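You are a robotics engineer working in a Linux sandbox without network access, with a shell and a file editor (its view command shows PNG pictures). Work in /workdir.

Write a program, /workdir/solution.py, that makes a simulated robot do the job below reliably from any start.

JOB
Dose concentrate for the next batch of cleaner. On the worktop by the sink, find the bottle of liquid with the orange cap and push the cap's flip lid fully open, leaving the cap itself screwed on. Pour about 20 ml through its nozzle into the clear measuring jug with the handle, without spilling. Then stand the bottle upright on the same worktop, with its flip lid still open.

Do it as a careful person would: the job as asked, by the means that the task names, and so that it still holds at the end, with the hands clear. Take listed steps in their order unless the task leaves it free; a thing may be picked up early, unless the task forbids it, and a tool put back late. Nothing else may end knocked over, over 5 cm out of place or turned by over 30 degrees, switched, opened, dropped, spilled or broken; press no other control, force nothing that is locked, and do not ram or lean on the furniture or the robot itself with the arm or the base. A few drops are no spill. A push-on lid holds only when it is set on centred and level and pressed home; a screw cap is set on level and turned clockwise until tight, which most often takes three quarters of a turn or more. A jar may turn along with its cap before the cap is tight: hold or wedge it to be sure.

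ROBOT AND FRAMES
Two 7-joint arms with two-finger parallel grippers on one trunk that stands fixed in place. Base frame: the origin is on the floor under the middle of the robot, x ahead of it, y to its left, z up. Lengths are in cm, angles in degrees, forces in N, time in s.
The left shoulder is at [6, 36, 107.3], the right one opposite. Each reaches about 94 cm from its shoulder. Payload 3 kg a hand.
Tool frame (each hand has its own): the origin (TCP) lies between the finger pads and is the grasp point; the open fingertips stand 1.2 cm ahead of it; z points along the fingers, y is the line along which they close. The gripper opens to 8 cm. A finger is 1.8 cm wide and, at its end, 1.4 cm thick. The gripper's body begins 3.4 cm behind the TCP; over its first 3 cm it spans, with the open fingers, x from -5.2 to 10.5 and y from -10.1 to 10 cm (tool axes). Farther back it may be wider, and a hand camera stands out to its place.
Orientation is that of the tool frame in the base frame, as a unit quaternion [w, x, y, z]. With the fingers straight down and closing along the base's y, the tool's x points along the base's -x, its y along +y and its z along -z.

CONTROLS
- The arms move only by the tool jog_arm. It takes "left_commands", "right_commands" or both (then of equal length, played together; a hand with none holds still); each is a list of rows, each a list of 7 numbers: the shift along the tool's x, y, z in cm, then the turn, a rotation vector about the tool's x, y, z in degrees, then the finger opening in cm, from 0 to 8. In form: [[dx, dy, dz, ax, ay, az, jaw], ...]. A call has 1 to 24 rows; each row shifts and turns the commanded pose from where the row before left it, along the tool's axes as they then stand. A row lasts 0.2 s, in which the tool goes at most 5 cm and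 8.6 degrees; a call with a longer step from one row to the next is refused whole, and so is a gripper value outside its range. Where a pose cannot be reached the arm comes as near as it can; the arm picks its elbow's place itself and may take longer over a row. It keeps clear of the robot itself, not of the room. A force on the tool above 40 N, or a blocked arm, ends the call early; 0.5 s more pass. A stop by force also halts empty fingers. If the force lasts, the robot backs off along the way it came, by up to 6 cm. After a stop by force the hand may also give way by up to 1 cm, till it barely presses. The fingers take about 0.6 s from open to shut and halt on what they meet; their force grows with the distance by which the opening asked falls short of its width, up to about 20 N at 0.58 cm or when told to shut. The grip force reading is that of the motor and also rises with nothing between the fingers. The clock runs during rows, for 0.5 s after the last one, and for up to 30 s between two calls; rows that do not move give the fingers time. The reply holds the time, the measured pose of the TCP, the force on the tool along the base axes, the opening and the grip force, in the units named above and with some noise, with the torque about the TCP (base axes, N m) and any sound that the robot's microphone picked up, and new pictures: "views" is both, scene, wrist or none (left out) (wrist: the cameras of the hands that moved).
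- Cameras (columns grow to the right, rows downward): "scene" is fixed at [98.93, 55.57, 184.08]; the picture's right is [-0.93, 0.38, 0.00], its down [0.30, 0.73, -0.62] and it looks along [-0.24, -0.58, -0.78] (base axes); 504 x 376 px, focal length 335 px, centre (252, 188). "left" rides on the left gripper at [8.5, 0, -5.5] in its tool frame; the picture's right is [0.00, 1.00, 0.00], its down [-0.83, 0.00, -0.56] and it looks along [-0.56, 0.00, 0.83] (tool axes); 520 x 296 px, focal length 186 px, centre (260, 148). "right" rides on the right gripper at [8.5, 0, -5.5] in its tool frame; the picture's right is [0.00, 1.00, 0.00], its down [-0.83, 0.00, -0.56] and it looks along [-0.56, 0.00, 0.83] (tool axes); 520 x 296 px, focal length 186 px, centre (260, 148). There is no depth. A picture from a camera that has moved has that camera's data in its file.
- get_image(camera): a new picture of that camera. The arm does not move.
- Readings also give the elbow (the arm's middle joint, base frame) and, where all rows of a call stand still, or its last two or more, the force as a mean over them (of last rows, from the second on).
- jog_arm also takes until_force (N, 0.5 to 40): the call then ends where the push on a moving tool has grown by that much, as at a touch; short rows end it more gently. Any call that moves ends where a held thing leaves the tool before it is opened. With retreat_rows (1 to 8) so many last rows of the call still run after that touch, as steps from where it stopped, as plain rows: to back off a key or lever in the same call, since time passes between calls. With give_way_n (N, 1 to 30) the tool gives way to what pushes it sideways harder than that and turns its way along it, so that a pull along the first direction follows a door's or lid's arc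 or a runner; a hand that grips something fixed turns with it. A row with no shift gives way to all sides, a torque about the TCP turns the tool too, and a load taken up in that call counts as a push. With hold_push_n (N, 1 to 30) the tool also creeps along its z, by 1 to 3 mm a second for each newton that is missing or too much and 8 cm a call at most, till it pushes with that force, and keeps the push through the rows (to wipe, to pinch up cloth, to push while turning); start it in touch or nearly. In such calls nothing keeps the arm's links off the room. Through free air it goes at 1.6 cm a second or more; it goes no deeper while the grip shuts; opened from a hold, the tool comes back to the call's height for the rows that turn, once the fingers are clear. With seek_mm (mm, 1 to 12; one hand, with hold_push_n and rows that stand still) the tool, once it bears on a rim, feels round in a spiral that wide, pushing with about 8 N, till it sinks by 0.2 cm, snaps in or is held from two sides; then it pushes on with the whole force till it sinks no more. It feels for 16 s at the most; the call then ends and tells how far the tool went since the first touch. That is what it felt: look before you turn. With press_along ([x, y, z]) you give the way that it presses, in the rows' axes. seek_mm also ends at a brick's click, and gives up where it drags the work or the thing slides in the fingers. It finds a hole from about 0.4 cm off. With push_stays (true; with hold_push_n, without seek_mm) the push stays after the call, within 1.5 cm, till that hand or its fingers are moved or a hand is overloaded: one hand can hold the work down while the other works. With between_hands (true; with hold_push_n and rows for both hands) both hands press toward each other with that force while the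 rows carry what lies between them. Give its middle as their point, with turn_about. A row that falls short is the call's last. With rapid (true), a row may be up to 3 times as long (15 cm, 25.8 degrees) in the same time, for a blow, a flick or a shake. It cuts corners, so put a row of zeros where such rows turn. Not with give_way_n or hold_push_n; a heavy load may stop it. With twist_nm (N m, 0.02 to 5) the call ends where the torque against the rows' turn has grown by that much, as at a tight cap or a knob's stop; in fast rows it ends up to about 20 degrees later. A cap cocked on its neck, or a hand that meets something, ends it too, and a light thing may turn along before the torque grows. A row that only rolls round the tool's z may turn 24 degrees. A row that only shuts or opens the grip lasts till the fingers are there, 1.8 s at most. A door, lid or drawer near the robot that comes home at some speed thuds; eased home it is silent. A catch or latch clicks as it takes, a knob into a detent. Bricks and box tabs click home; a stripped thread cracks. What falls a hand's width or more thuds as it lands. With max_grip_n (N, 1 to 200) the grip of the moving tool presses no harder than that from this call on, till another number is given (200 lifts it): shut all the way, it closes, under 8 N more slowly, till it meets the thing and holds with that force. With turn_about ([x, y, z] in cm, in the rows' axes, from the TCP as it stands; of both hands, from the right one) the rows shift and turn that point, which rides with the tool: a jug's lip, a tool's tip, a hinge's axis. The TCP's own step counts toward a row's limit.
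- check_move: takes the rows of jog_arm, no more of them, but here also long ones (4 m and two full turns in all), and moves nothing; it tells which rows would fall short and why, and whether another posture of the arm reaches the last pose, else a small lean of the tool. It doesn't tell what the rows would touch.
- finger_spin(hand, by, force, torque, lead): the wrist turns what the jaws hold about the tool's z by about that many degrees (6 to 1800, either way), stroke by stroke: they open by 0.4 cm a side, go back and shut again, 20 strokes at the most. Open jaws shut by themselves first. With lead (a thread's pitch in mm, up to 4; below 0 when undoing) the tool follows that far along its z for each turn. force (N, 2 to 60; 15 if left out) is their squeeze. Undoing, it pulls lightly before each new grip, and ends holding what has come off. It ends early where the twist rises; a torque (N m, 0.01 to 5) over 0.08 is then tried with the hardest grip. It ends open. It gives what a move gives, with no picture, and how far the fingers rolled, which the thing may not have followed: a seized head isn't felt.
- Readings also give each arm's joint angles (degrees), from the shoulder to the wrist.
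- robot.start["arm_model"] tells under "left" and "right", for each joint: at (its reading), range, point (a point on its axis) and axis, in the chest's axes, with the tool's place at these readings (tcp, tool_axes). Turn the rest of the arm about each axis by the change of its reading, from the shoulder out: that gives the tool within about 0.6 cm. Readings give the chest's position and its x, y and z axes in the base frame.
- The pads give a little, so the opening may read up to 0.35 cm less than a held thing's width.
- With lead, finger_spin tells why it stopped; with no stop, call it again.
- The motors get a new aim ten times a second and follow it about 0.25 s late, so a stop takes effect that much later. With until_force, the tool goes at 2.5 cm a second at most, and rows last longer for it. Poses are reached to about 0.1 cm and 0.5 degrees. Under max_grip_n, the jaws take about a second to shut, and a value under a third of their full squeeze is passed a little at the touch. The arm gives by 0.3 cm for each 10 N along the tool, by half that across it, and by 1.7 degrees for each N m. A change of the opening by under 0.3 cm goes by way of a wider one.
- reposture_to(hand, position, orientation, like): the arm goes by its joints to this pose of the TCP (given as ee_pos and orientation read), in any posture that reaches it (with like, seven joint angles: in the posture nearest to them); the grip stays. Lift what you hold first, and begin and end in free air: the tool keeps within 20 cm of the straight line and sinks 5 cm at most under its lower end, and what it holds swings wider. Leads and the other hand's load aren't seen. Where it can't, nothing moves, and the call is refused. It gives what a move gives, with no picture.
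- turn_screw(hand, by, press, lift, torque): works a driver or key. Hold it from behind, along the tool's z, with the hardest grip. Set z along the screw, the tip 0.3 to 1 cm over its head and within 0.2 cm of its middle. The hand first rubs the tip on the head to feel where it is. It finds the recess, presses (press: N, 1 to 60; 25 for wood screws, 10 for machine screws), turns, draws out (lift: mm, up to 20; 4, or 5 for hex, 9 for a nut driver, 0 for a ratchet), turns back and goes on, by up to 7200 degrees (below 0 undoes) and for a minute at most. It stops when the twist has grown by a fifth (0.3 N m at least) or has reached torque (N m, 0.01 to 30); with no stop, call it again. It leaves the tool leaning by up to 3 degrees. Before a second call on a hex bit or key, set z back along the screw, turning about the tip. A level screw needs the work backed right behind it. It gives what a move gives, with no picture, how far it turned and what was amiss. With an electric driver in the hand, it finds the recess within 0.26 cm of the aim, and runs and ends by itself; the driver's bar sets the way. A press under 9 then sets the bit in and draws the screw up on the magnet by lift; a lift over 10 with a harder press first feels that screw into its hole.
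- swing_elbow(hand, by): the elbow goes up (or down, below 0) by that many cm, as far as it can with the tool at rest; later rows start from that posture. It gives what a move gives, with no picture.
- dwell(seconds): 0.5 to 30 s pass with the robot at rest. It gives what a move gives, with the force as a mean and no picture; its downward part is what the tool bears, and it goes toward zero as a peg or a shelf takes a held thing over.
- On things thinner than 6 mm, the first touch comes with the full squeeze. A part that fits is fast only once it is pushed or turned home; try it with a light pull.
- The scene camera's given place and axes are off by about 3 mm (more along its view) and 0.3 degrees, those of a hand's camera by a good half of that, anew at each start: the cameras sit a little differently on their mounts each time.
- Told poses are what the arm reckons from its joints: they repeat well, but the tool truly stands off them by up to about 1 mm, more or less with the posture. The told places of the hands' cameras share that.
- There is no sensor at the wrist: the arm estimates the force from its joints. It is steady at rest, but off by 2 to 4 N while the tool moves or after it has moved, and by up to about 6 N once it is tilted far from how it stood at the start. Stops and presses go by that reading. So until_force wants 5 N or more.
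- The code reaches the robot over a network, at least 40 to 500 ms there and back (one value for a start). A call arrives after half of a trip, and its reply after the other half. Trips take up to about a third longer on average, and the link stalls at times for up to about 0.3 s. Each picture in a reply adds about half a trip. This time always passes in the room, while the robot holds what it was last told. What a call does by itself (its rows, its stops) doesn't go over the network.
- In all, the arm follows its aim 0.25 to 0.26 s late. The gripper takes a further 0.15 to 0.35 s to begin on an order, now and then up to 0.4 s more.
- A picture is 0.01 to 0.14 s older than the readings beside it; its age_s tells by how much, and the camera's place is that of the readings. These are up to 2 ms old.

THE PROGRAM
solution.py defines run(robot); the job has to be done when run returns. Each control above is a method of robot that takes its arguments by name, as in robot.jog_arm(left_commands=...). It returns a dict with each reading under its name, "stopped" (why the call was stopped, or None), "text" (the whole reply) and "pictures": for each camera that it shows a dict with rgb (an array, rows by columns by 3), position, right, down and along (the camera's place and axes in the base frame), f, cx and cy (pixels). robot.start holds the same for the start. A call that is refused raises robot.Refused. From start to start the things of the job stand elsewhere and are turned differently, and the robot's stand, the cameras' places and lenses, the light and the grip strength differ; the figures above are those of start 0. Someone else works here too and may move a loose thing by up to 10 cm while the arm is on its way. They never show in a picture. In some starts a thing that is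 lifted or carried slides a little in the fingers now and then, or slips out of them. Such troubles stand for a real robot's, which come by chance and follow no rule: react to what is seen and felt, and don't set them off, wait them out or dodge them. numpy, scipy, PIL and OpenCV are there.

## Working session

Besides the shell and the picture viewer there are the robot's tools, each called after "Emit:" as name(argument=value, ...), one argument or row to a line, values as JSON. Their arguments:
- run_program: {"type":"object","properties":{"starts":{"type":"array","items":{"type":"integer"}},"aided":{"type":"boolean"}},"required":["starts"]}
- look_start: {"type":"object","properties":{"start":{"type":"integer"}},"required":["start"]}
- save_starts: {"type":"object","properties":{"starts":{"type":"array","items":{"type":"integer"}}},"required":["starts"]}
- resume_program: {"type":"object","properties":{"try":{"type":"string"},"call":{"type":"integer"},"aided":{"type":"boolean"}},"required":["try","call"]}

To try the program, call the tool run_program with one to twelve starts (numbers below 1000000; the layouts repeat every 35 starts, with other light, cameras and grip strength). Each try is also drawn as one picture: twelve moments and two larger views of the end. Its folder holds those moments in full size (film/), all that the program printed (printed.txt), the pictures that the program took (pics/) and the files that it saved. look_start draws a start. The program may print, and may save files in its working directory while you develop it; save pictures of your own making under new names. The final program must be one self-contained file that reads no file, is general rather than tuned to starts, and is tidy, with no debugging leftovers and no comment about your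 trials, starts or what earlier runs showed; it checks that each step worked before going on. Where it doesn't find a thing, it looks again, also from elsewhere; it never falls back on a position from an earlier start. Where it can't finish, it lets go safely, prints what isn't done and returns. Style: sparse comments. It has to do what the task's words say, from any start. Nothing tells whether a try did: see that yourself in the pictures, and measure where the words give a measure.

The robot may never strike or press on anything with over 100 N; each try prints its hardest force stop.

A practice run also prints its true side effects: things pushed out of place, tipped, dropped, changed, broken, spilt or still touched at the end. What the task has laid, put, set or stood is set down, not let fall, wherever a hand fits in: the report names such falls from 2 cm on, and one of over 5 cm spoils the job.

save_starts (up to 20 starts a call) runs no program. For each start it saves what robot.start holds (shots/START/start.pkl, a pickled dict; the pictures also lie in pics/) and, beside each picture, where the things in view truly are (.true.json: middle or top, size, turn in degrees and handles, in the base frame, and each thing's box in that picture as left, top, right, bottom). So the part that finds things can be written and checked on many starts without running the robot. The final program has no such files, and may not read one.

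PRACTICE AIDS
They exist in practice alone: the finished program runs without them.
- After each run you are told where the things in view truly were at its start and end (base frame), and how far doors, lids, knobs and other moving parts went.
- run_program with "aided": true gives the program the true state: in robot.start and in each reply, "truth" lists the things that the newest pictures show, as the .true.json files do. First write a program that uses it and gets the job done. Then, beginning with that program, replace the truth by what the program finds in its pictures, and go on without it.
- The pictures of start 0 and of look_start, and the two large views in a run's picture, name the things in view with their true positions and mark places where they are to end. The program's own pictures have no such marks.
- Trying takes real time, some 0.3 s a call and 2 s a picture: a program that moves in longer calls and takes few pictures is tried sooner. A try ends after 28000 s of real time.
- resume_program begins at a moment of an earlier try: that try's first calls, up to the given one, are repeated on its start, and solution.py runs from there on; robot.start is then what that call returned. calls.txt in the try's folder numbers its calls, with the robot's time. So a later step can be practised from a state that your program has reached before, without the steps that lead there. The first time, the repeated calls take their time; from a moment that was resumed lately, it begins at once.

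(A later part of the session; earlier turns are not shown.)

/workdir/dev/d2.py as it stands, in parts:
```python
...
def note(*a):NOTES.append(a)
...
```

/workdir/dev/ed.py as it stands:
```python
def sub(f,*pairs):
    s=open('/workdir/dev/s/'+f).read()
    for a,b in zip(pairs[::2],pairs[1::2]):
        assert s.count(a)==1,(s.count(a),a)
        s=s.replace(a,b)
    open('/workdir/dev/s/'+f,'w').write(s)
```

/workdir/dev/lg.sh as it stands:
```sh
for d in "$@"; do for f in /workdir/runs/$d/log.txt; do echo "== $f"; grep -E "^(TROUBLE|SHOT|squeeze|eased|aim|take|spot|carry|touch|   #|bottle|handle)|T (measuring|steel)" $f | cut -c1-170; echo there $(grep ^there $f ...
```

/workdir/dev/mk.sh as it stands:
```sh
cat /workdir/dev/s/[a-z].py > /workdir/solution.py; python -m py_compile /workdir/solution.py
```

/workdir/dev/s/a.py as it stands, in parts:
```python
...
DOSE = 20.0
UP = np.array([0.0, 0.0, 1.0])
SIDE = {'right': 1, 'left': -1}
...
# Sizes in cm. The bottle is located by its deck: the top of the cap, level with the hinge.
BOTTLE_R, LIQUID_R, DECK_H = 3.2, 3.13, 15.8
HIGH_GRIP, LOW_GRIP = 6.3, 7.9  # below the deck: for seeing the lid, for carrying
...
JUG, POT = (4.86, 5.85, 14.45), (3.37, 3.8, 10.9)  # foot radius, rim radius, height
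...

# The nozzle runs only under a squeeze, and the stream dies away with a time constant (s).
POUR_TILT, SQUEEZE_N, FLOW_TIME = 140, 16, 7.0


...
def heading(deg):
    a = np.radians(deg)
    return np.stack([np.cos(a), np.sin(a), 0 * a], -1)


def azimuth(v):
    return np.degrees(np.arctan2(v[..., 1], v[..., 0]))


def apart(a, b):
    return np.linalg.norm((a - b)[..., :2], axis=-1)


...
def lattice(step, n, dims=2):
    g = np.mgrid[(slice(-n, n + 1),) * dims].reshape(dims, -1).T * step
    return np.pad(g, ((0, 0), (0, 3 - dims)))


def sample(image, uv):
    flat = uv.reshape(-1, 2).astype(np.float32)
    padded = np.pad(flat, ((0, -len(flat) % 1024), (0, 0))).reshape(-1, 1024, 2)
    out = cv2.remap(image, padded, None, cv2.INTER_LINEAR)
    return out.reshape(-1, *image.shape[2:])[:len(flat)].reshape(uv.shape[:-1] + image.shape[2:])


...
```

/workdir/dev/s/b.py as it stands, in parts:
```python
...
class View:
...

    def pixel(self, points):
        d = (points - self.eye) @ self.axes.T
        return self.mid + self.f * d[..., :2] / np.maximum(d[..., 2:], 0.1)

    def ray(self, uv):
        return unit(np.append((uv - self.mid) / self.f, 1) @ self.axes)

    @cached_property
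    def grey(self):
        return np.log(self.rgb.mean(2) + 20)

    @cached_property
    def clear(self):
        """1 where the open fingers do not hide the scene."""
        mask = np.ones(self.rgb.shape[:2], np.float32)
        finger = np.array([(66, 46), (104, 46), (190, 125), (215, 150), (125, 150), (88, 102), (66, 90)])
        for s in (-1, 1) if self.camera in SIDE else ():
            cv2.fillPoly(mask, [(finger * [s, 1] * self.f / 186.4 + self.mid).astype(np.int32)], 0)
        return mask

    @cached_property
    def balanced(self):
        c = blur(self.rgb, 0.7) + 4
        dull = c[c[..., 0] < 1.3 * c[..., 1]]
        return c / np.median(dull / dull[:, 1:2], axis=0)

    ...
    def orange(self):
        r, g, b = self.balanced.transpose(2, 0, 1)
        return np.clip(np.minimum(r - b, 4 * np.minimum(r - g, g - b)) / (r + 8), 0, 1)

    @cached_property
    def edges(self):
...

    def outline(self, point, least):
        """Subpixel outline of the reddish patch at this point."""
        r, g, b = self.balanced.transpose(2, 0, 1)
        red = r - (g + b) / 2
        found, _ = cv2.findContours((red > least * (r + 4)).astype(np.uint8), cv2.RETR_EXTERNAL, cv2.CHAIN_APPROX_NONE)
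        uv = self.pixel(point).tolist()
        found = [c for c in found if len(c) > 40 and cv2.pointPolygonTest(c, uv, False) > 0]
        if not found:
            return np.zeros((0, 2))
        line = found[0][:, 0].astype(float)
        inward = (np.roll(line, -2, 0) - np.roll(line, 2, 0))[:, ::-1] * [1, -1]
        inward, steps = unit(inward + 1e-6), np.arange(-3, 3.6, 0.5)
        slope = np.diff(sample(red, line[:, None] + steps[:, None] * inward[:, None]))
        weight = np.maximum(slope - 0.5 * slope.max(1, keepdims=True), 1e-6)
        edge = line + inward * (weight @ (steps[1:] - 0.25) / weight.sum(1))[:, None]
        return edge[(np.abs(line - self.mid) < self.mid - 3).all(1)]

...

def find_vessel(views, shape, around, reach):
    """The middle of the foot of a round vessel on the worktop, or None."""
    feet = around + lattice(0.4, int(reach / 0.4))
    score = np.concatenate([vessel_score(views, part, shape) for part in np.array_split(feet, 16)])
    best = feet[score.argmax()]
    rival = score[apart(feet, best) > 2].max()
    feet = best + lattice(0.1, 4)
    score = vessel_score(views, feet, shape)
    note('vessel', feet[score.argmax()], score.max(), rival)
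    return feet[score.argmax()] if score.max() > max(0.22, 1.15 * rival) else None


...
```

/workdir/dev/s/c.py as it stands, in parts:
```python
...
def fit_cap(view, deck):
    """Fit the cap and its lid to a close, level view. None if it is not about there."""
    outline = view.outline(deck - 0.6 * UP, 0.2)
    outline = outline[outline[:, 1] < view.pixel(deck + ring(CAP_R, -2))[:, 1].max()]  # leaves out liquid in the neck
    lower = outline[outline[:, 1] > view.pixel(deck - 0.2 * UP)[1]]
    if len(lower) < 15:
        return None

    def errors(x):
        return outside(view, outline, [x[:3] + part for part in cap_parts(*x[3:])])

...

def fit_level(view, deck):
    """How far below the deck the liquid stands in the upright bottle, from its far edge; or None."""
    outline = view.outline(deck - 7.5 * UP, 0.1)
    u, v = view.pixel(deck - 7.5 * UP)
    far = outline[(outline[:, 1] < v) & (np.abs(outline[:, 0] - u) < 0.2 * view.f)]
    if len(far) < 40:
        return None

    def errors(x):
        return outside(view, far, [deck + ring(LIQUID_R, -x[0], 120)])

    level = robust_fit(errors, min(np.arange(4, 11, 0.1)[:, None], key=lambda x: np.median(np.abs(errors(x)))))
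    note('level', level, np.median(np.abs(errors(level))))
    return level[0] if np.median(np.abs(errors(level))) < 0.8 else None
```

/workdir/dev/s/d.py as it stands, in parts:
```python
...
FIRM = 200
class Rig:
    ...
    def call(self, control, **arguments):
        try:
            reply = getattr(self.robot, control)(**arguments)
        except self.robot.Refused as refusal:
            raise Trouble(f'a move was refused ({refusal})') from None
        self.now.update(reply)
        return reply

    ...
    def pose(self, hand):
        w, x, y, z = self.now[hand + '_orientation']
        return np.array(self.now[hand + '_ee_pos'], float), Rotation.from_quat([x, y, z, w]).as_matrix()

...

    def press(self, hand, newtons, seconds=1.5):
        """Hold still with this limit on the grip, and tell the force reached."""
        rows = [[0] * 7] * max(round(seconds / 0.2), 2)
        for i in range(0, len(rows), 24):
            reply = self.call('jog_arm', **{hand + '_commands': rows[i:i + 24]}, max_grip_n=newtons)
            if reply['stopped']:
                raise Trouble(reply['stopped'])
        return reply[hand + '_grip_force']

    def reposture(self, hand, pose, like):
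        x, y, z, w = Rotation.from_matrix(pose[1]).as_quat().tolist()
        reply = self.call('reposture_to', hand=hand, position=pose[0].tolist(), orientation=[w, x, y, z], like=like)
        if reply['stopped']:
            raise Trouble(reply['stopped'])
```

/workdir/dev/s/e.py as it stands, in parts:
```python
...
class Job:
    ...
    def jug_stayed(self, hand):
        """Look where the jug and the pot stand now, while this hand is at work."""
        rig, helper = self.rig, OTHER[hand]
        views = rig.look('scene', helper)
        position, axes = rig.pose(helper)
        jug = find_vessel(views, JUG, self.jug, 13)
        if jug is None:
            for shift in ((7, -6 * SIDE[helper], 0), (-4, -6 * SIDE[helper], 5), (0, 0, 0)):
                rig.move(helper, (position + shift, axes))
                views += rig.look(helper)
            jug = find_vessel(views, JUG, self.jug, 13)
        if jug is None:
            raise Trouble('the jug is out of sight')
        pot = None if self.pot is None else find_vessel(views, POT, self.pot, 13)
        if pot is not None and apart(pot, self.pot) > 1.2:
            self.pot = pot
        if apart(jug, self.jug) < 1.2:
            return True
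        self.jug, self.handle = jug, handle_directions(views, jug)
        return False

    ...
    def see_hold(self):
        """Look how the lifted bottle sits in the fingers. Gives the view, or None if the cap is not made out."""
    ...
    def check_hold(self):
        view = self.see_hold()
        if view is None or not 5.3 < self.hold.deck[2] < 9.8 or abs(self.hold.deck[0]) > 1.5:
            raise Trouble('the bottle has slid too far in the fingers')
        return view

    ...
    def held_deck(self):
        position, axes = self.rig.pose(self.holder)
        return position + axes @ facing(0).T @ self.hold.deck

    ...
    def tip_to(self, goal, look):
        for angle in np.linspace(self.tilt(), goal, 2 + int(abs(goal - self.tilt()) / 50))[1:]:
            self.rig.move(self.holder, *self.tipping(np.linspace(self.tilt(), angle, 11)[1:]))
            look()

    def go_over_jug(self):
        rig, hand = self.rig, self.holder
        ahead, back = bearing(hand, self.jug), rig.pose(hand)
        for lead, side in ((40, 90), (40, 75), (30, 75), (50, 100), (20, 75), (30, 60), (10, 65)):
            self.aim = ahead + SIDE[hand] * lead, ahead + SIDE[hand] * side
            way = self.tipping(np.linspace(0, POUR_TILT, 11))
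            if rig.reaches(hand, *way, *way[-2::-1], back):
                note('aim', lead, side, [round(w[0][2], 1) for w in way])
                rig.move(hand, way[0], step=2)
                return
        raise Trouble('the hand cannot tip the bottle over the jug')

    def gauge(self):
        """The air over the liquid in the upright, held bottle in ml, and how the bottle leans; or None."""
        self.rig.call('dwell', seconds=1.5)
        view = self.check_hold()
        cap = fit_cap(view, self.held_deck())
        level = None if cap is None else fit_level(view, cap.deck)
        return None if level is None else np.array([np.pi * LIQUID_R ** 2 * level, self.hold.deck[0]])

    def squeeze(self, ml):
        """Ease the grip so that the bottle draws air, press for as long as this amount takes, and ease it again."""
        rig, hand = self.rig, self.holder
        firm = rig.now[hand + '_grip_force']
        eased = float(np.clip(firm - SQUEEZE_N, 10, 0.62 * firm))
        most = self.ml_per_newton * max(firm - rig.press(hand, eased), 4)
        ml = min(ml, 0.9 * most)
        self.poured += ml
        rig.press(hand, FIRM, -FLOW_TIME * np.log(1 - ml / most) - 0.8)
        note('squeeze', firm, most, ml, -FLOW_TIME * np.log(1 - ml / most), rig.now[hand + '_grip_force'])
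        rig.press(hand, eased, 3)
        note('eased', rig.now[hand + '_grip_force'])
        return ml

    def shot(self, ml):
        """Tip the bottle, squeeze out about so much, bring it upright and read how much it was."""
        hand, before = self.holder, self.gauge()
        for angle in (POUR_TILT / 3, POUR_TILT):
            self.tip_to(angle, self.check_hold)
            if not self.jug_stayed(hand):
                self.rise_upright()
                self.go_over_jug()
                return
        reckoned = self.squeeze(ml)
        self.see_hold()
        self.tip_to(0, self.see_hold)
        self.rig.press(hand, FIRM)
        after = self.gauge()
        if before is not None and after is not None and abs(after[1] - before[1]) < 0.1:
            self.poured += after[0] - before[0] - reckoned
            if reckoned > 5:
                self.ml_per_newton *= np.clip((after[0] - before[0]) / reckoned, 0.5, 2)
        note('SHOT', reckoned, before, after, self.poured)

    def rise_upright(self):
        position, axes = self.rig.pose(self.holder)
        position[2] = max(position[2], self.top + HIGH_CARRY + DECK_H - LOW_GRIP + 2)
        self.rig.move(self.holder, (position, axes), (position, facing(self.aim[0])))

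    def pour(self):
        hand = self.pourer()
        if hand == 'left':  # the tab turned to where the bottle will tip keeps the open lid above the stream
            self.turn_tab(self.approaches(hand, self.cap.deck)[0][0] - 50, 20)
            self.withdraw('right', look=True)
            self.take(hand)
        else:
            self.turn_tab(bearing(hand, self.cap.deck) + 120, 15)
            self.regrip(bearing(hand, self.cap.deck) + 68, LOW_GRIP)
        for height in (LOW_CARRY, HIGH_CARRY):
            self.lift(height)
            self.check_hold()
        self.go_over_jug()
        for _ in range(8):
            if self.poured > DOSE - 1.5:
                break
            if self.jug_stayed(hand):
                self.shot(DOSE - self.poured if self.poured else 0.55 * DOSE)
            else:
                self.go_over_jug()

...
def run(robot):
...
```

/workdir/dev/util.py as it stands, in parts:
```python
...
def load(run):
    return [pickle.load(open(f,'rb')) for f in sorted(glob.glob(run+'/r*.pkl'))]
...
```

```bash
cd /workdir/dev && python - <<'E'
from ed import sub
import re
s=open('s/c.py').read()
s=s[:s.index('def fit_level')]+'''def fit_level(view, deck):
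    """How far below the deck the liquid stands in the nearly upright bottle, or None."""
    rim = LIQUID_R * heading(azimuth(deck - view.eye) + np.linspace(-115, 115, 60))
    middles = (deck - np.arange(4, 11, 0.05)[:, None, None] * UP + lattice(0.1, 6)).reshape(-1, 3)
    for step in (0.025, 0.005, 0):
        inner, outer = (sample(view.red, view.pixel(middles[:, None] + k * rim)) for k in (0.98, 1.02))
        score = (np.sign(inner - outer) * np.sqrt(np.abs(inner - outer))).mean(1)
        middles = middles[score.argmax()] + lattice(step, 5, 3)
    note('level', middles[0] - deck, score.max())
    return np.linalg.norm(middles[0] - deck) if score.max() > 2.5 else None


'''
open('s/c.py','w').write(s)
sub('a.py','3.2, 3.13, 15.8','3.2, 3.12, 15.8',
'''# The nozzle runs only under a squeeze, and the stream dies away with a time constant (s).
POUR_TILT, SQUEEZE_N, FLOW_TIME = 140, 16, 7.0
''','''# The nozzle runs only under a squeeze: the root of the ml still to come falls by DRAIN_RATE a second.
POUR_TILT, SQUEEZE_N, DRAIN_RATE = 140, 15, 0.27
''')
sub('b.py','''    @cached_property
    def edges(self):''','''    @cached_property
    def red(self):
        return self.balanced[..., 0] - self.balanced[..., 1:].mean(2)

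    @cached_property
    def edges(self):''',
'''        r, g, b = self.balanced.transpose(2, 0, 1)
        red = r - (g + b) / 2
        found, _ = cv2.findContours((red > least * (r + 4)).astype(np.uint8), cv2.RETR_EXTERNAL, cv2.CHAIN_APPROX_NONE)
''','''        mask = (self.red > 0.2 * (self.balanced[..., 0] + 4)).astype(np.uint8)
        found, _ = cv2.findContours(mask, cv2.RETR_EXTERNAL, cv2.CHAIN_APPROX_NONE)
''','def outline(self, point, least):','def outline(self, point):','sample(red, line','sample(self.red, line')
sub('c.py','view.outline(deck - 0.6 * UP, 0.2)','view.outline(deck - 0.6 * UP)')
s=open('s/d.py').read()
a,b=s.index('    def press('),s.index('    def reposture(')
open('s/d.py','w').write(s[:a]+'''    def press(self, hand, newtons, seconds=0.0):
        """Hold still with this limit on the grip, and tell the force reached."""
        until = self.now['time_s'] + seconds
        self.call('jog_arm', **{hand + '_commands': [[0] * 7] * 3}, max_grip_n=newtons)
        if until - self.now['time_s'] > 0.7:
            self.call('dwell', seconds=until - self.now['time_s'] - 0.2)
        return self.now[hand + '_grip_force']

'''+s[b:])
s=open('s/e.py').read()
a,b=s.index('    def gauge('),s.index('    def rise_upright(')
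open('s/e.py','w').write(s[:a]+'''    def gauge(self):
        """The air over the liquid in the upright, held bottle in ml, or None."""
        self.rig.call('dwell', seconds=4)
        view = self.check_hold()
        cap = fit_cap(view, self.held_deck())
        level = None if cap is None else fit_level(view, cap.deck)
        return None if level is None else np.pi * LIQUID_R ** 2 * level

    def squeeze(self, ml):
        """Ease the grip so that the bottle draws air, then press till this much has run or the stream ends."""
        rig, hand = self.rig, self.holder
        firm = rig.now[hand + '_grip_force']
        eased = min(max(firm - SQUEEZE_N, 10), 0.62 * firm)
        most = self.ml_per_newton * max(firm - rig.press(hand, eased, 3), 0)
        left = most - ml if most > ml + 1 else 0
        seconds = (np.sqrt(most) - np.sqrt(left)) / DRAIN_RATE
        self.poured += most - left
        rig.press(hand, FIRM, float(seconds if left else seconds + 4))
        note('squeeze', firm, most, most - left, seconds, rig.now[hand + '_grip_force'])
        if left:
            rig.press(hand, eased, 3)
            note('eased', rig.now[hand + '_grip_force'])

    def shot(self):
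        """Tip the bottle, squeeze, bring it upright and read from its level how much has run."""
        hand, air, before = self.holder, self.gauge(), self.poured
        for angle in (POUR_TILT / 3, POUR_TILT):
            self.tip_to(angle, self.check_hold)
            if not self.jug_stayed(hand):
                self.rise_upright()
                self.go_over_jug()
                return
        for _ in range(3 if before else 1):
            if self.poured < DOSE - 1.5:
                self.squeeze(min(DOSE - self.poured, 0.8 * DOSE))
        self.tip_back()
        after, reckoned = self.gauge(), self.poured - before
        if air is not None and after is not None:
            self.poured = before + after - air
            if reckoned > 5:
                self.ml_per_newton *= np.clip((after - air) / reckoned, 0.5, 2) ** 0.7
        note('SHOT', reckoned, air, after, self.poured)

    def tip_back(self):
        self.see_hold()
        self.tip_to(POUR_TILT / 3, self.see_hold)
        self.rig.press(self.holder, FIRM)
        self.tip_to(0, self.see_hold)

'''+s[b:])
sub('e.py','''            if self.poured > DOSE - 1.5:
                break
            if self.jug_stayed(hand):
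                self.shot(DOSE - self.poured if self.poured else 0.55 * DOSE)''','''            if self.poured > DOSE - 2:
                break
            if self.jug_stayed(hand):
                self.shot()''',
'''            self.tip_to(0, self.see_hold)
            self.rig.press(self.holder, FIRM)
        spot''','''            self.tip_back()
        spot''',"[round(w[0][2], 1) for w in way]","np.array([w[0][2] for w in way]).round(1)")
E
sh mk.sh; sh lg.sh '017*' | grep -E "^(there|vessel|take|spot|carry|==)"; python - <<'E'
from d2 import *
for s in range(8):
    r=pickle.load(open(f'../shots/{s}/start.pkl','rb'))
    for h in SIDE:
        p,R=pose(r,h);P=r['pictures'][h];print(s,R.T@(P['position']-p),(R.T@P['along']*100),round(P['f'],1),end=' ')
    print()
E
```

```text
== /workdir/runs/017_start0/log.txt
take 58.5 8.41
spot [ 62.17   0.47 106.92] 5.69 right
carry 9.11
spot [ 62.16   0.31 106.91] 5.74 right
spot [ 62.35   0.26 106.97] 5.58 right
carry 3.06
there 1.27 1.3 1.36 1.24
vessel 0.49/0.25 1.04/0.44 0.52/0.26 0.92/0.48 0.51/0.25 0.91/0.5 0.52/0.26 0.9/0.48 0.64/0.31 0.48/0.44 0.64/0.32 0.79/0.49 0.7/0.43 0.55/0.52 0.66/0.3 0.54/0.45 0.66/0.32 0.77/0.5 0.71/0.41 0.5/0.46
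== /workdir/runs/017_start1/log.txt
take 56.97 7.74
spot [ 67.12  -0.61 106.82] 4.27 right
carry 5.02
spot [ 67.11  -0.51 106.81] 4.17 right
spot [ 68.78  -1.1  106.85] 4.47 right
carry 2.93
take 69.25 6.6
spot [ 68.72  -1.11 106.84] 4.5 right
spot [ 68.7   -1.11 106.86] 4.5 right
carry 3.04
take 69.81 6.27
spot [ 68.12  -0.62 106.82] 4.11 right
spot [ 68.11  -0.64 106.85] 4.13 right
carry 3.13
take 69.73 6.27
spot [ 68.17  -0.72 106.82] 4.2 right
spot [ 68.06  -0.67 106.83] 4.16 right
carry 2.99
take 70.37 6.12
spot [ 67.25  -0.22 106.82] 3.92 right
spot [ 67.32  -0.08 106.84] 3.76 right
carry 2.97
there 1.23 1.27 1.32 1.17 1.23 1.28 1.15 1.23 1.3 1.11 1.24 1.29 1.09 1.19 1.26
vessel 0.54/0.21 1.0/0.39 0.6/0.23 0.98/0.35 0.6/0.25 0.99/0.35 0.53/0.27 0.99/0.35 0.63/0.33 0.53/0.45 0.68/0.31 0.58/0.4 0.52/0.21 0.99/0.43 0.55/0.3 0.99/0.35 0.53/0.29 1.0/0.35 0.64/0.31 0.6/0.46 0.66/0.3 0.61/0.41 0.55/0.21 1.0/0.41 0.57/0.31 1.0/0.36 0.53/0.3 1.0/0.36 0.63/0.33 0.67/0.42 0.65/0.31 0.66/0.38 0.51/0.2 0.99/0.41 0.55/0.31 0.98/0.35 0.51/0.25 0.98/0.35 0.6/0.32 0.66/0.41 0.65/0.31 0.61/0.39 0.66/0.36 0.62/0.47 0.66/0.32 0.64/0.4 0.63/0.32 0.58/0.37 0.55/0.23 0.99/0.39 0.56/0.28 1.0/0.36 0.55/0.26 1.0/0.36 0.66/0.32 0.69/0.36 0.64/0.32 0.61/0.39
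== /workdir/runs/017_start2/log.txt
take 50.59 5.48
spot [ 72.49  -0.96 106.87] 2.91 left
carry 4.33
spot [ 72.39  -0.82 106.87] 2.96 left
take -49.28 2.94
spot [ 72.53  -1.28 106.66] 2.97 left
carry 3.11
take 67.9 10.3
spot [ 73.12  -0.65 106.9 ] 2.44 left
take -48.69 2.52
spot [ 73.02  -0.53 106.68] 2.5 left
carry 2.92
take 67.75 10.42
spot [ 73.16  -0.82 106.9 ] 3.07 left
take -48.78 2.45
spot [ 73.04  -0.71 106.7 ] 2.41 left
carry 3.12
take 66.94 11.01
spot [ 73.75  -1.72 106.89] 2.84 left
take -44.17 2.86
spot [ 73.74  -1.65 106.69] 2.82 left
carry 3.01
take 67.25 10.14
spot [ 74.24  -0.95 106.89] 3.01 left
take -43.56 2.35
spot [ 74.16  -0.93 106.71] 3.07 left
carry 3.07
there 1.23 1.22 1.27 1.17 1.19 1.2 1.17 1.26 1.31 1.15 1.19 1.2 1.16 1.27 1.31 1.14 1.18 1.21 1.17 1.27 1.3 1.14 1.18 1.19 1.16 1.27 1.3 1.15 1.18 1.18
vessel 0.61/0.22 0.92/0.38 0.65/0.23 1.07/0.39 0.65/0.22 1.04/0.4 0.6/0.28 1.06/0.4 0.75/0.45 1.05/0.44 0.76/0.4 1.04/0.45 0.61/0.31 1.04/0.44 0.57/0.23 0.93/0.45 0.61/0.22 1.03/0.37 0.61/0.23 1.03/0.35 0.65/0.45 0.98/0.45 0.73/0.42 0.98/0.46 0.54/0.33 0.99/0.45 0.58/0.22 0.94/0.44 0.61/0.23 1.11/0.39 0.6/0.24 1.09/0.38 0.7/0.43 1.02/0.44 0.75/0.4 1.02/0.45 0.59/0.39 1.02/0.45 0.51/0.22 0.95/0.43 0.63/0.24 1.07/0.39 0.61/0.24 1.08/0.39 0.7/0.44 1.01/0.44 0.76/0.46 1.01/0.44 0.57/0.38 1.01/0.44 0.54/0.22 0.93/0.45 0.62/0.22 1.08/0.38 0.62/0.25 1.08/0.38 0.69/0.45 1.01/0.43 0.67/0.45 1.02/0.45 0.65/0.46 1.02/0.44
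== /workdir/runs/017_start5/log.txt
take 55.93 3.76
spot [ 62.73  -7.1  106.76] 3.49 right
carry 2.66
spot [ 62.73  -7.09 106.74] 3.48 right
spot [ 63.53  -7.07 106.8 ] 2.94 right
carry 3.06
take 65.93 5.36
spot [ 64.06  -7.81 106.75] 3.58 right
take 66.93 5.16
spot [ 63.32  -7.09 106.78] 3.33 right
spot [ 64.02  -7.46 106.83] 3.29 right
carry 3.1
take 57.01 2.98
spot [ 61.63 -17.63 106.78] 7.09 right
carry 1.56
spot [ 61.85 -17.61 106.78] 6.93 right
spot [ 61.78 -17.59 106.85] 6.98 right
carry 3.09
take 58.29 15.12
spot [ 62.73  -6.57 106.81] 3.12 right
carry 4.67
spot [ 63.02  -6.58 106.86] 2.92 right
spot [ 62.93  -6.54 106.85] 2.96 right
carry 2.89
there 1.23 1.25 1.31 1.11 1.2 1.25 1.11 1.2 1.25 1.12 1.19 1.29 1.1 1.18 1.25
vessel 0.56/0.22 1.07/0.41 0.64/0.3 1.12/0.5 0.65/0.36 1.09/0.5 0.64/0.28 1.09/0.51 0.8/0.35 0.65/0.44 0.8/0.32 0.99/0.44 0.56/0.23 1.07/0.45 0.66/0.31 1.08/0.48 0.65/0.25 1.08/0.49 0.58/0.22 1.06/0.47 0.63/0.3 1.08/0.48 0.65/0.27 1.07/0.48 0.8/0.34 0.58/0.53 0.58/0.22 1.08/0.46 0.63/0.31 1.09/0.49 0.65/0.26 1.08/0.49 0.67/0.28 1.07/0.49 0.8/0.32 0.67/0.49 0.78/0.32 0.96/0.42 0.57/0.23 1.08/0.54 0.68/0.26 1.1/0.5 0.68/0.29 1.1/0.5 0.64/0.28 1.1/0.51 0.8/0.32 0.66/0.52 0.79/0.32 0.98/0.45
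0 [ 8.52  0.03 -5.51] [-56.23   0.1   82.69] 186.4 0 [ 8.49  0.08 -5.45] [-56.32   0.01  82.63] 186.4 
1 [ 8.53  0.03 -5.48] [-56.31  -0.    82.64] 186.4 1 [ 8.53  0.02 -5.45] [-56.29   0.03  82.65] 186.4 
2 [ 8.52 -0.02 -5.51] [-56.36   0.06  82.6 ] 186.4 2 [ 8.55 -0.04 -5.45] [-56.33  -0.03  82.62] 186.4 
3 [ 8.52  0.03 -5.51] [-56.05  -0.03  82.81] 186.4 3 [ 8.5   0.05 -5.4 ] [-56.12   0.09  82.77] 186.4 
4 [ 8.46  0.   -5.5 ] [-56.29  -0.04  82.65] 186.4 4 [ 8.46 -0.05 -5.4 ] [-56.29  -0.16  82.65] 186.4 
5 [ 8.51  0.02 -5.51] [-56.29  -0.09  82.65] 186.4 5 [ 8.49  0.06 -5.41] [-56.39   0.01  82.59] 186.4 
6 [ 8.53 -0.04 -5.48] [-56.4   -0.04  82.58] 186.4 6 [ 8.56 -0.08 -5.41] [-56.35  -0.07  82.61] 186.4 
7 [ 8.56 -0.01 -5.47] [-56.25   0.12  82.68] 186.4 7 [ 8.57  0.07 -5.44] [-56.38   0.17  82.6 ] 186.4 
```

```bash
cd /workdir/dev && python - <<'E'
from ed import sub
sub('b.py','def find_vessel(views, shape, around, reach):','def find_vessel(views, shape, around, reach, margin=1.15):','1.15 * rival','margin * rival')
sub('e.py','''        if jug is None:
            for shift''','''        if jug is None or apart(jug, self.jug) > 1.2:
            for shift''','find_vessel(views, POT, self.pot, 13)','find_vessel(views, POT, self.pot, 13, margin=1.6)')
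E
sh mk.sh; cat > lg.sh <<'E'
for d in "$@"; do for f in $(ls -v /workdir/runs/$d/log.txt); do echo "== $f"; grep -E "^(TROUBLE|SHOT|squeeze|aim|take|spot|touch|   #)|T (measuring|steel)" $f | sed 's/; the commanded.*//' | cut -c1-130; done; done
E
```

```text
(no output)
```

Emit:
run_program(
  starts=[3,4,6,8,11,13],
  aided=true,
)

```text
start 3: the program ran to its end; ended at 266 s after 156 calls; force stops 0; side effects: none; picture: runs/018_start3/film.png
truly, at the start (base frame, cm): flip lid of the concentrate bottle middle [79.2, -11.8, 107.3], turned to -0.0 degrees (shut 0.0, open 150.0); concentrate bottle middle [79.2, -11.8, 98.8], turned -142.0 degrees; measuring jug middle [66.6, -0.5, 98.2], turned 92.0 degrees; right sink unit worktop top [90.8, -14.2, 91.0], turned -90.0 degrees; orange cap middle [79.2, -11.8, 106.3], turned -142.0 degrees
truly, at the end (base frame, cm): flip lid of the concentrate bottle middle [66.9, -19.3, 107.0], turned to 150.0 degrees (shut 0.0, open 150.0); concentrate bottle middle [66.4, -16.7, 98.8], turned -168.0 degrees; measuring jug middle [66.6, -0.5, 98.2], turned 92.0 degrees; right sink unit worktop top [90.8, -14.2, 91.0], turned -90.0 degrees; orange cap middle [66.4, -16.7, 106.3], turned -168.0 degrees; batch pad middle [77.0, -31.0, 91.4], turned -90.0 degrees
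truly, parts that move: flip lid of the concentrate bottle turns from 0 (shut) to 150 (open) degrees: -0 at the start, -0 to 150 on the way, 150 at the end; flip lid of the empty stock bottle turns from 0 (shut) to 150 (open) degrees: -0 at the start, -0 to -0 on the way, -0 at the end; top right sink unit drawer slides from 0 (shut) to 475 (open) mm: 0 at the start, 0 to 0 on the way, 0 at the end; second right sink unit drawer slides from 0 (shut) to 475 (open) mm: 0 at the start, 0 to 0 on the way, 0 at the end
Not done: 24.9 ml are poured, not about 20.

start 4: the program ran to its end; ended at 526 s after 277 calls; force stops 0; side effects: none; picture: runs/018_start4/film.png
truly, at the start (base frame, cm): flip lid of the concentrate bottle middle [89.3, -17.4, 107.3], turned to -0.0 degrees (shut 0.0, open 150.0); concentrate bottle middle [89.3, -17.4, 98.8], turned 38.0 degrees; measuring jug middle [87.2, -0.9, 98.2], turned -3.0 degrees; right sink unit worktop top [95.8, -14.2, 91.0], turned -90.0 degrees
truly, at the end (base frame, cm): flip lid of the concentrate bottle middle [72.1, -20.7, 107.0], turned to 150.0 degrees (shut 0.0, open 150.0); concentrate bottle middle [71.0, -18.3, 98.8], turned -155.0 degrees; measuring jug middle [87.2, -0.9, 98.2], turned -3.0 degrees; right sink unit worktop top [95.8, -14.2, 91.0], turned -90.0 degrees; orange cap middle [71.0, -18.3, 106.3], turned -155.0 degrees; batch pad middle [82.0, -31.0, 91.4], turned -90.0 degrees
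truly, parts that move: flip lid of the concentrate bottle turns from 0 (shut) to 150 (open) degrees: -0 at the start, -0 to 150 on the way, 150 at the end; flip lid of the empty stock bottle turns from 0 (shut) to 150 (open) degrees: -0 at the start, -0 to -0 on the way, -0 at the end; top right sink unit drawer slides from 0 (shut) to 475 (open) mm: 0 at the start, 0 to 0 on the way, 0 at the end; second right sink unit drawer slides from 0 (shut) to 475 (open) mm: 0 at the start, 0 to 0 on the way, 0 at the end
Trouble: the lid did not open fully.
Done: 18.4 ml poured, and the bottle stands with its lid at 150 degrees.

start 6: the program ran to its end; ended at 371 s after 194 calls; force stops 0; side effects: none; picture: runs/018_start6/film.png
truly, at the start (base frame, cm): flip lid of the concentrate bottle middle [77.8, -10.2, 107.3], turned to -0.0 degrees (shut 0.0, open 150.0); concentrate bottle middle [77.8, -10.2, 98.8], turned -23.0 degrees; measuring jug middle [63.7, 4.1, 98.2], turned -95.0 degrees; right sink unit worktop top [85.8, -9.2, 91.0], turned -90.0 degrees
truly, at the end (base frame, cm): flip lid of the concentrate bottle middle [63.0, -13.4, 107.0], turned to 150.0 degrees (shut 0.0, open 150.0); concentrate bottle middle [61.9, -11.0, 98.8], turned -155.0 degrees; measuring jug middle [63.7, 4.1, 98.2], turned -95.0 degrees; right sink unit worktop top [85.8, -9.2, 91.0], turned -90.0 degrees; orange cap middle [61.9, -11.0, 106.3], turned -155.0 degrees; batch pad middle [72.0, -26.0, 91.4], turned -90.0 degrees; stirring paddle middle [91.0, -14.7, 100.1], turned 0.0 degrees
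truly, parts that move: flip lid of the concentrate bottle turns from 0 (shut) to 150 (open) degrees: -0 at the start, -0 to 150 on the way, 150 at the end; flip lid of the empty stock bottle turns from 0 (shut) to 150 (open) degrees: -0 at the start, -0 to -0 on the way, -0 at the end
Done: 22.3 ml poured, and the bottle stands with its lid at 150 degrees.

start 8: the program ran to its end; ended at 457 s after 236 calls; force stops 0; side effects: none; picture: runs/018_start8/film.png
truly, at the start (base frame, cm): flip lid of the concentrate bottle middle [81.2, -16.8, 107.3], turned to -0.0 degrees (shut 0.0, open 150.0); concentrate bottle middle [81.2, -16.8, 98.8], turned -80.0 degrees; measuring jug middle [89.1, 9.8, 98.2], turned -10.0 degrees; right sink unit worktop top [90.8, -14.2, 91.0], turned -90.0 degrees; orange cap middle [81.2, -16.8, 106.3], turned -80.0 degrees
truly, at the end (base frame, cm): flip lid of the concentrate bottle middle [68.5, 1.4, 107.0], turned to 150.0 degrees (shut 0.0, open 150.0); concentrate bottle middle [66.8, -0.7, 98.8], turned -38.0 degrees; measuring jug middle [89.1, 9.8, 98.2], turned -10.0 degrees; right sink unit worktop top [90.8, -14.2, 91.0], turned -90.0 degrees; orange cap middle [66.8, -0.7, 106.3], turned -38.0 degrees; batch pad middle [77.0, -31.0, 91.4], turned -90.0 degrees; stirring paddle middle [91.3, -17.0, 100.1], turned 0.0 degrees
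truly, parts that move: flip lid of the concentrate bottle turns from 0 (shut) to 150 (open) degrees: -0 at the start, -0 to 150 on the way, 150 at the end; flip lid of the empty stock bottle turns from 0 (shut) to 150 (open) degrees: -0 at the start, -0 to -0 on the way, -0 at the end; top right sink unit drawer slides from 0 (shut) to 475 (open) mm: 0 at the start, 0 to 0 on the way, 0 at the end; second right sink unit drawer slides from 0 (shut) to 475 (open) mm: 0 at the start, 0 to 0 on the way, 0 at the end; tap spout turns from 0 (shut) to 60 (open) degrees: 0 at the start, 0 to 0 on the way, 0 at the end; tap lever turns from 0 (shut) to 40 (open) degrees: 0 at the start, 0 to 0 on the way, 0 at the end
Done: 22.4 ml poured, and the bottle stands with its lid at 149 degrees.

start 11: the program ran to its end; ended at 310 s after 195 calls; force stops 0; side effects: none; picture: runs/018_start11/film.png
truly, at the start (base frame, cm): flip lid of the concentrate bottle middle [76.7, -20.2, 107.3], turned to -0.0 degrees (shut 0.0, open 150.0); concentrate bottle middle [76.7, -20.2, 98.8], turned -23.0 degrees; measuring jug middle [67.0, -4.6, 98.2], turned 72.0 degrees; right sink unit worktop top [90.8, -14.2, 91.0], turned -90.0 degrees
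truly, at the end (base frame, cm): flip lid of the concentrate bottle middle [67.7, -24.0, 107.0], turned to 150.0 degrees (shut 0.0, open 150.0); concentrate bottle middle [67.4, -21.4, 98.8], turned -172.0 degrees; measuring jug middle [67.0, -4.6, 98.2], turned 72.0 degrees; right sink unit worktop top [90.8, -14.2, 91.0], turned -90.0 degrees; orange cap middle [67.4, -21.4, 106.3], turned -172.0 degrees; batch pad middle [77.0, -31.0, 91.4], turned -90.0 degrees
truly, parts that move: flip lid of the concentrate bottle turns from 0 (shut) to 150 (open) degrees: -0 at the start, -0 to 150 on the way, 150 at the end; flip lid of the empty stock bottle turns from 0 (shut) to 150 (open) degrees: -0 at the start, -0 to -0 on the way, -0 at the end; top right sink unit drawer slides from 0 (shut) to 475 (open) mm: 0 at the start, 0 to 0 on the way, 0 at the end; second right sink unit drawer slides from 0 (shut) to 475 (open) mm: 0 at the start, 0 to 0 on the way, 0 at the end
Not done: 23.7 ml are poured, not about 20.

start 13: the program ran to its end; ended at 324 s after 199 calls; force stops 0; side effects: none; picture: runs/018_start13/film.png
truly, at the start (base frame, cm): flip lid of the concentrate bottle middle [81.5, -11.7, 107.3], turned to -0.0 degrees (shut 0.0, open 150.0); concentrate bottle middle [81.5, -11.7, 98.8], turned -30.0 degrees; measuring jug middle [91.9, 10.9, 98.2], turned -69.0 degrees; right sink unit worktop top [90.8, -14.2, 91.0], turned -90.0 degrees; orange cap middle [81.5, -11.7, 106.3], turned -30.0 degrees
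truly, at the end (base frame, cm): flip lid of the concentrate bottle middle [68.0, 2.0, 107.0], turned to 150.0 degrees (shut 0.0, open 150.0); concentrate bottle middle [65.9, 0.4, 98.8], turned -52.0 degrees; measuring jug middle [91.9, 10.9, 98.2], turned -69.0 degrees; right sink unit worktop top [90.8, -14.2, 91.0], turned -90.0 degrees; orange cap middle [65.9, 0.4, 106.3], turned -52.0 degrees; batch pad middle [77.0, -31.0, 91.4], turned -90.0 degrees; stirring paddle middle [91.9, -17.0, 100.1], turned 0.0 degrees
truly, parts that move: flip lid of the concentrate bottle turns from 0 (shut) to 150 (open) degrees: -0 at the start, -0 to 150 on the way, 150 at the end; flip lid of the empty stock bottle turns from 0 (shut) to 150 (open) degrees: -0 at the start, -0 to -0 on the way, -0 at the end; top right sink unit drawer slides from 0 (shut) to 475 (open) mm: 0 at the start, 0 to 0 on the way, 0 at the end; second right sink unit drawer slides from 0 (shut) to 475 (open) mm: 0 at the start, 0 to 0 on the way, 0 at the end; tap spout turns from 0 (shut) to 60 (open) degrees: 0 at the start, 0 to 0 on the way, 0 at the end; tap lever turns from 0 (shut) to 40 (open) degrees: 0 at the start, 0 to 0 on the way, 0 at the end
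Done: 18.8 ml poured, and the bottle stands with its lid at 150 degrees.
```

```bash
cd /workdir/dev; sh lg.sh '018*'
```

```text
== /workdir/runs/018_start3/log.txt
   T measuring jug [66.6, -0.5, 98.2] yaw 92.0 tilt 0
   T steel pot [96.0, -18.7, 96.5] yaw 0.0 tilt 0
take 68.25 2.5
spot [ 66.3  -16.82 106.7 ] 4.33 right
spot [ 66.43 -16.71 106.7 ] 4.17 right
   # stopped in row 13 (left hand): the force on the tool changed by as much as was asked
touch 1.18 [-2.0, 1.4, -2.0]
aim 40 90 [118.  117.8 116.3 111.9 111.2 108.7 109.1 110.  110.8 112.2 113.7]
squeeze 31.4 14.9 14.9 14.3 30.4
SHOT 14.9 214.08 227.99 13.91
squeeze 30.6 13.63 6.09 3.5 30.4
SHOT 6.09 227.84 238.86 24.94
spot [ 66.37 -16.73 106.77] 4.22 right
== /workdir/runs/018_start4/log.txt
   T measuring jug [87.2, -0.9, 98.2] yaw -3.0 tilt 0
   T steel pot [106.1, -15.0, 96.5] yaw 0.0 tilt 0
take 52.44 6.39
spot [ 72.58  -8.56 106.75] 3.9 right
spot [ 72.68  -8.45 106.74] 3.75 right
   # stopped in row 13 (left hand): the force on the tool changed by as much as was asked
touch 1.14 [-0.8, 1.0, -0.3]
   # stopped in row 15 (left hand): the force on the tool changed by as much as was asked
touch 1.03 [0.3, 0.3, 0.9]
   # stopped in row 16 (left hand): the force on the tool changed by as much as was asked
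touch 0.84 [-1.1, 1.4, 1.3]
   # stopped in row 12 (left hand): the force on the tool changed by as much as was asked
   # stopped in row 17 (left hand): the force on the tool changed by as much as was asked
touch 0.75 [-0.6, 0.7, -0.4]
TROUBLE the lid did not open fully
take 61.48 3.83
spot [ 71.4  -18.48 106.73] 9.73 right
spot [ 71.46 -18.38 106.73] 9.71 right
   # stopped in row 13 (left hand): the force on the tool changed by as much as was asked
touch 1.17 [-0.5, 0.8, 1.5]
   # heard: click
   # stopped in row 15 (left hand): the force on the tool changed by as much as was asked
touch 1.01 [-1.5, 1.3, 0.3]
aim 40 90 [118.2 118.1 115.9 111.4 110.5 108.8 109.1 109.9 110.9 112.4 113.9]
squeeze 43.9 16.8 16.8 15.18 42.6
SHOT 16.8 213.92 232.28 18.37
spot [ 71.78 -18.6  106.78] 9.41 right
== /workdir/runs/018_start6/log.txt
   T measuring jug [63.7, 4.1, 98.2] yaw -95.0 tilt 0
   T steel pot [91.0, -12.7, 96.5] yaw 0.0 tilt 0
take 59.66 3.13
spot [ 61.79 -11.35 106.75] 3.5 right
spot [ 61.89 -11.37 106.75] 3.51 right
touch 1.11 [-2.3, 2.0, 0.7]
aim 40 90 [118.3 118.1 115.9 112.2 111.8 110.6 109.1 109.9 110.9 112.4 113.9]
squeeze 40.0 15.9 15.9 14.77 39.3
SHOT 15.9 213.92 228.6 14.68
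squeeze 39.6 13.9 5.32 2.96 39.6
SHOT 5.32 228.6 236.25 22.33
spot [ 61.87 -11.15 106.8 ] 3.29 right
== /workdir/runs/018_start8/log.txt
   T measuring jug [89.1, 9.8, 98.2] yaw -10.0 tilt 0
   T steel pot [91.3, -15.0, 96.5] yaw 0.0 tilt 0
take 39.34 3.16
spot [ 66.22   0.23 106.76] 6.24 left
spot [ 66.4    0.29 106.76] 6.07 left
touch 1.06 [-2.5, 1.3, 1.2]
take -70.6 6.01
aim 40 90 [118.1 117.9 115.8 111.3 110.3 108.7 109.  109.8 110.8 112.4 113.8]
squeeze 23.3 13.6 13.6 13.66 22.9
SHOT 13.6 214.24 226.63 12.4
squeeze 22.9 12.65 7.6 4.85 22.3
SHOT 7.6 226.48 236.48 22.4
spot [ 66.49   0.23 106.68] 6.0 left
   # stopped in row 18 (left hand): the force on the tool changed by as much as was asked
== /workdir/runs/018_start11/log.txt
   T measuring jug [67.0, -4.6, 98.2] yaw 72.0 tilt 0
   T steel pot [96.0, -11.5, 96.5] yaw 0.0 tilt 0
take 52.55 4.19
spot [ 66.86 -21.23 106.77] 3.79 right
spot [ 66.93 -21.26 106.76] 3.8 right
touch 1.01 [-1.9, 2.7, 0.2]
aim 40 90 [118.3 118.2 116.6 112.2 110.8 109.1 109.4 110.3 111.1 112.5 113.9]
squeeze 40.0 13.4 13.4 13.56 42.0
SHOT 13.4 214.07 231.85 17.78
squeeze 38.0 19.87 2.22 0.95 41.9
SHOT 2.22 231.53 237.5 23.75
spot [ 67.25 -21.51 106.8 ] 3.98 right
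== /workdir/runs/018_start13/log.txt
   T measuring jug [91.9, 10.9, 98.2] yaw -69.0 tilt 0
   T steel pot [91.9, -15.0, 96.5] yaw 0.0 tilt 0
take 57.86 1.12
spot [ 66.67   0.38 106.74] 9.08 left
spot [ 66.78   0.35 106.72] 8.99 left
touch 1.04 [-2.5, 2.4, 0.6]
take -70.37 10.85
aim 40 90 [118.2 118.  115.9 111.5 111.1 108.8 109.1 110.  111.  112.5 114. ]
squeeze 40.5 14.6 14.6 14.15 42.0
SHOT 14.6 214.24 233.04 18.79
spot [ 66.8    0.47 106.73] 9.01 left
   # stopped in row 18 (left hand): the force on the tool changed by as much as was asked
```

```bash
cd /workdir/runs && for s in 3 6 8 11; do grep -B3 -A3 -E "^squeeze" 018_start$s/log.txt | grep -E "  >|squeeze|eased" | sed -E 's/\[.*F/F/' | tail -5; done; n=$(grep -n "^touch" 018_start4/log.txt | head -1 | cut -d: -f1); sed -n "$((n-8)),$((n+62))p" 018_start4/log.txt | sed -E 's/q \[.*el//' | cut -c1-110
```

```text
  > 107 184.2 jog_ r F [0.4, 0.4, -1.8] w 6.26
  > 131 222.4 jog_ r F [-0.4, 0.6, 0.2] w 6.26
squeeze 30.6 13.63 6.09 3.5 30.4
  > 133 226.9 jog_ r F [0.5, 0.4, -0.5] w 6.28
eased 15.9
  > 168 319.6 jog_ r F [-0.2, 0.6, -1.9] w 6.28
  > 169 321.0 jog_ r F [-0.3, 0.9, -1.8] w 6.24
squeeze 39.6 13.9 5.32 2.96 39.6
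  > 171 324.8 jog_ r F [-0.4, 1.1, -2.4] w 6.28
eased 24.5
  > 187 358.6 jog_ l F [1.4, -0.4, 0.4] w 6.34
  > 211 400.8 jog_ l F [1.8, 0.7, 0.2] w 6.34
squeeze 22.9 12.65 7.6 4.85 22.3
  > 213 406.4 jog_ l F [1.0, 1.1, -0.7] w 6.35
eased 9.5
  > 146 235.3 jog_ r F [-3.0, -0.3, -1.8] w 6.13
  > 171 270.5 jog_ r F [-1.8, -0.1, -1.1] w 6.13
squeeze 38.0 19.87 2.22 0.95 41.9
  > 172 271.6 jog_ r F [-1.7, 0.1, -1.2] w 6.16
eased 21.1
  > 97 168.2 jog_ l [ 57.  30. 132.]  139 F [-0.6, 1.0, -0.5] w 0.0
cap [ 72.79  -8.58 106.77 141.17  -0.23] 18.84 0.16 True
  > 99 172.7 jog_ l [ 66.3  -3.3 114.4]  136 F [-0.7, 1.4, -0.6] w 0.0
   T orange cap [72.7, -8.5, 106.3] tab 143.0 tilt 0
  > 100 175.4 jog_ l [ 70.   -6.4 106.7]  132 F [-0.5, -0.6, 1.6] w 0.0
   # stopped in row 13 (left hand): the force on the tool changed by as much as was asked; the commanded pose 
  > 101 179.1 jog_ l [ 70.8  -7.  106.6]  131 F [-0.8, 1.0, -0.3] w 0.0
   T orange cap [72.8, -8.7, 106.3] tab 143.0 tilt 0
touch 1.14 [-0.8, 1.0, -0.3]
  > 102 182.0 jog_ l [ 70.8  -7.  108.2]  132 F [0.3, -0.2, -0.1] w 0.0
  > 103 185.2 jog_ l [ 73.8  -9.4 109.4]  129 F [-3.1, 2.9, 8.3] w 0.0
   T lid 0.2
   T orange cap [73.0, -8.8, 106.3] tab 143.0 tilt 1
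  > 104 188.0 jog_ l [ 74.6 -10.1 108.2]  127 F [-0.8, 0.5, 1.0] w 0.0
   T lid -0.0
   T orange cap [72.8, -8.7, 106.3] tab 143.0 tilt 0
end [-0.8, 0.5, 1.0] [27.2, 37.8, 8.9, 72.9, -3.6, 39.5, -184.1]
  > 105 190.6 jog_ l [ 66.3  -3.4 114.4]  136 F [1.0, -0.5, 0.8] w 0.0
cap [ 72.92  -8.69 106.79 141.16   0.07] 18.65 0.15 True
  > 107 192.6 jog_ l [ 66.4  -3.5 114.4]  136 F [-0.1, 0.1, 0.7] w 0.0
  > 108 195.4 jog_ l [ 70.1  -6.4 106.6]  132 F [0.3, -0.2, -0.2] w 0.0
   # stopped in row 15 (left hand): the force on the tool changed by as much as was asked; the commanded pose 
  > 109 199.2 jog_ l [ 71.1  -7.1 106.6]  131 F [0.3, 0.3, 0.9] w 0.0
   T orange cap [73.0, -8.9, 106.3] tab 143.0 tilt 1
touch 1.03 [0.3, 0.3, 0.9]
  > 110 202.0 jog_ l [ 71.   -7.2 108.2]  131 F [-0.6, 1.0, -0.6] w 0.0
   T orange cap [73.0, -8.9, 106.3] tab 143.0 tilt 1
  > 111 205.2 jog_ l [ 74.   -9.6 109.4]  128 F [-3.7, 3.4, 6.4] w 0.0
   T lid 0.1
   T orange cap [73.1, -9.0, 106.3] tab 143.0 tilt 2
  > 112 208.2 jog_ l [ 74.8 -10.2 108.2]  127 F [-1.5, -0.2, -0.2] w 0.0
   T lid -0.0
   T orange cap [73.0, -8.9, 106.3] tab 143.0 tilt 1
end [-1.5, -0.2, -0.2] [27.5, 38.5, 8.5, 71.6, -3.4, 40.5, -184.2]
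  > 113 210.8 jog_ l [ 66.4  -3.4 114.3]  136 F [0.7, -1.1, -0.5] w 0.0
cap [ 73.09  -8.9  106.8  141.08   0.41] 17.62 0.25 True
  > 115 212.8 jog_ l [ 66.5  -3.7 114.4]  136 F [-0.4, -0.6, -0.1] w 0.0
  > 116 215.6 jog_ l [ 70.3  -6.6 106.7]  132 F [0.8, 0.4, 1.7] w 0.0
   # stopped in row 16 (left hand): the force on the tool changed by as much as was asked; the commanded pose 
  > 117 219.9 jog_ l [ 71.4  -7.5 106.8]  131 F [-1.1, 1.4, 1.3] w 0.0
   T orange cap [73.3, -9.3, 106.4] tab 142.0 tilt 2
touch 0.84 [-1.1, 1.4, 1.3]
  > 118 222.5 jog_ l [ 71.4  -7.5 108.1]  131 F [-0.4, -0.7, -0.6] w 0.0
   T orange cap [73.3, -9.2, 106.3] tab 142.0 tilt 2
  > 119 225.8 jog_ l [ 74.1  -9.7 109.4]  128 F [-4.2, 3.0, 8.5] w 0.0
   T orange cap [73.4, -9.4, 106.4] tab 142.0 tilt 2
   # stopped in row 12 (left hand): the force on the tool changed by as much as was asked; the commanded pose 
  > 120 228.9 jog_ l [ 74.7 -10.2 109.3]  127 F [-0.1, 0.3, 0.1] w 0.0
   T orange cap [73.6, -9.5, 106.4] tab 142.0 tilt 3
end [-0.1, 0.3, 0.1] [27.5, 37.9, 8.6, 71.1, -3.4, 41.2, -184.1]
  > 121 231.7 jog_ l [ 66.5  -3.7 114.4]  136 F [-1.2, -0.2, 0.0] w 0.0
cap [ 73.68  -9.55 106.85 140.67   1.46] 21.29 0.34 True
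  > 123 233.7 jog_ l [ 67.2  -4.2 114.5]  135 F [-0.9, 0.4, -0.1] w 0.0
  > 124 236.7 jog_ l [ 71.   -7.4 106.7]  131 F [-0.4, 0.2, 1.2] w 0.0
   # stopped in row 17 (left hand): the force on the tool changed by as much as was asked; the commanded pose 
  > 125 241.1 jog_ l [ 72.   -8.2 106.9]  130 F [-0.6, 0.7, -0.4] w 0.0
   T orange cap [74.0, -9.9, 106.4] tab 142.0 tilt 4
touch 0.75 [-0.6, 0.7, -0.4]
  > 126 243.7 jog_ l [ 72.1  -8.2 108.1]  130 F [-1.0, 0.4, -0.4] w 0.0
   T orange cap [73.9, -9.9, 106.4] tab 142.0 tilt 4
  > 127 246.9 jog_ l [ 74.7 -10.4 109.4]  127 F [-2.8, 3.4, 7.2] w 0.0
   T orange cap [74.0, -10.0, 106.4] tab 142.0 tilt 5
  > 128 250.6 jog_ l [ 75.6 -11.2 107.8]  125 F [-0.1, 0.5, 2.0] w 0.0
   T orange cap [73.9, -9.9, 106.4] tab 142.0 tilt 4
end [-0.1, 0.5, 2.0] [26.6, 42.1, 10.8, 66.3, -5.8, 42.5, -183.0]
  > 129 253.6 jog_ l [ 67.3  -4.1 114.4]  135 F [0.3, -0.4, 0.6] w 0.0
   T orange cap [73.9, -9.8, 106.4] tab 142.0 tilt 3
   T orange cap [74.0, -9.8, 106.4] tab 142.0 tilt 3
cap [ 74.02  -9.73 106.83 171.9    2.55] 1.77 0.36 True
  > 131 256.2 jog_ l [ 67.3  -4.2 114.4]  135 F [0.0, -0.2, -0.2] w 7.95
  > 132 259.1 jog_ l [ 56.9  30.  132.1]  139 F [0.7, -0.6, -0.2] w 7.95
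```

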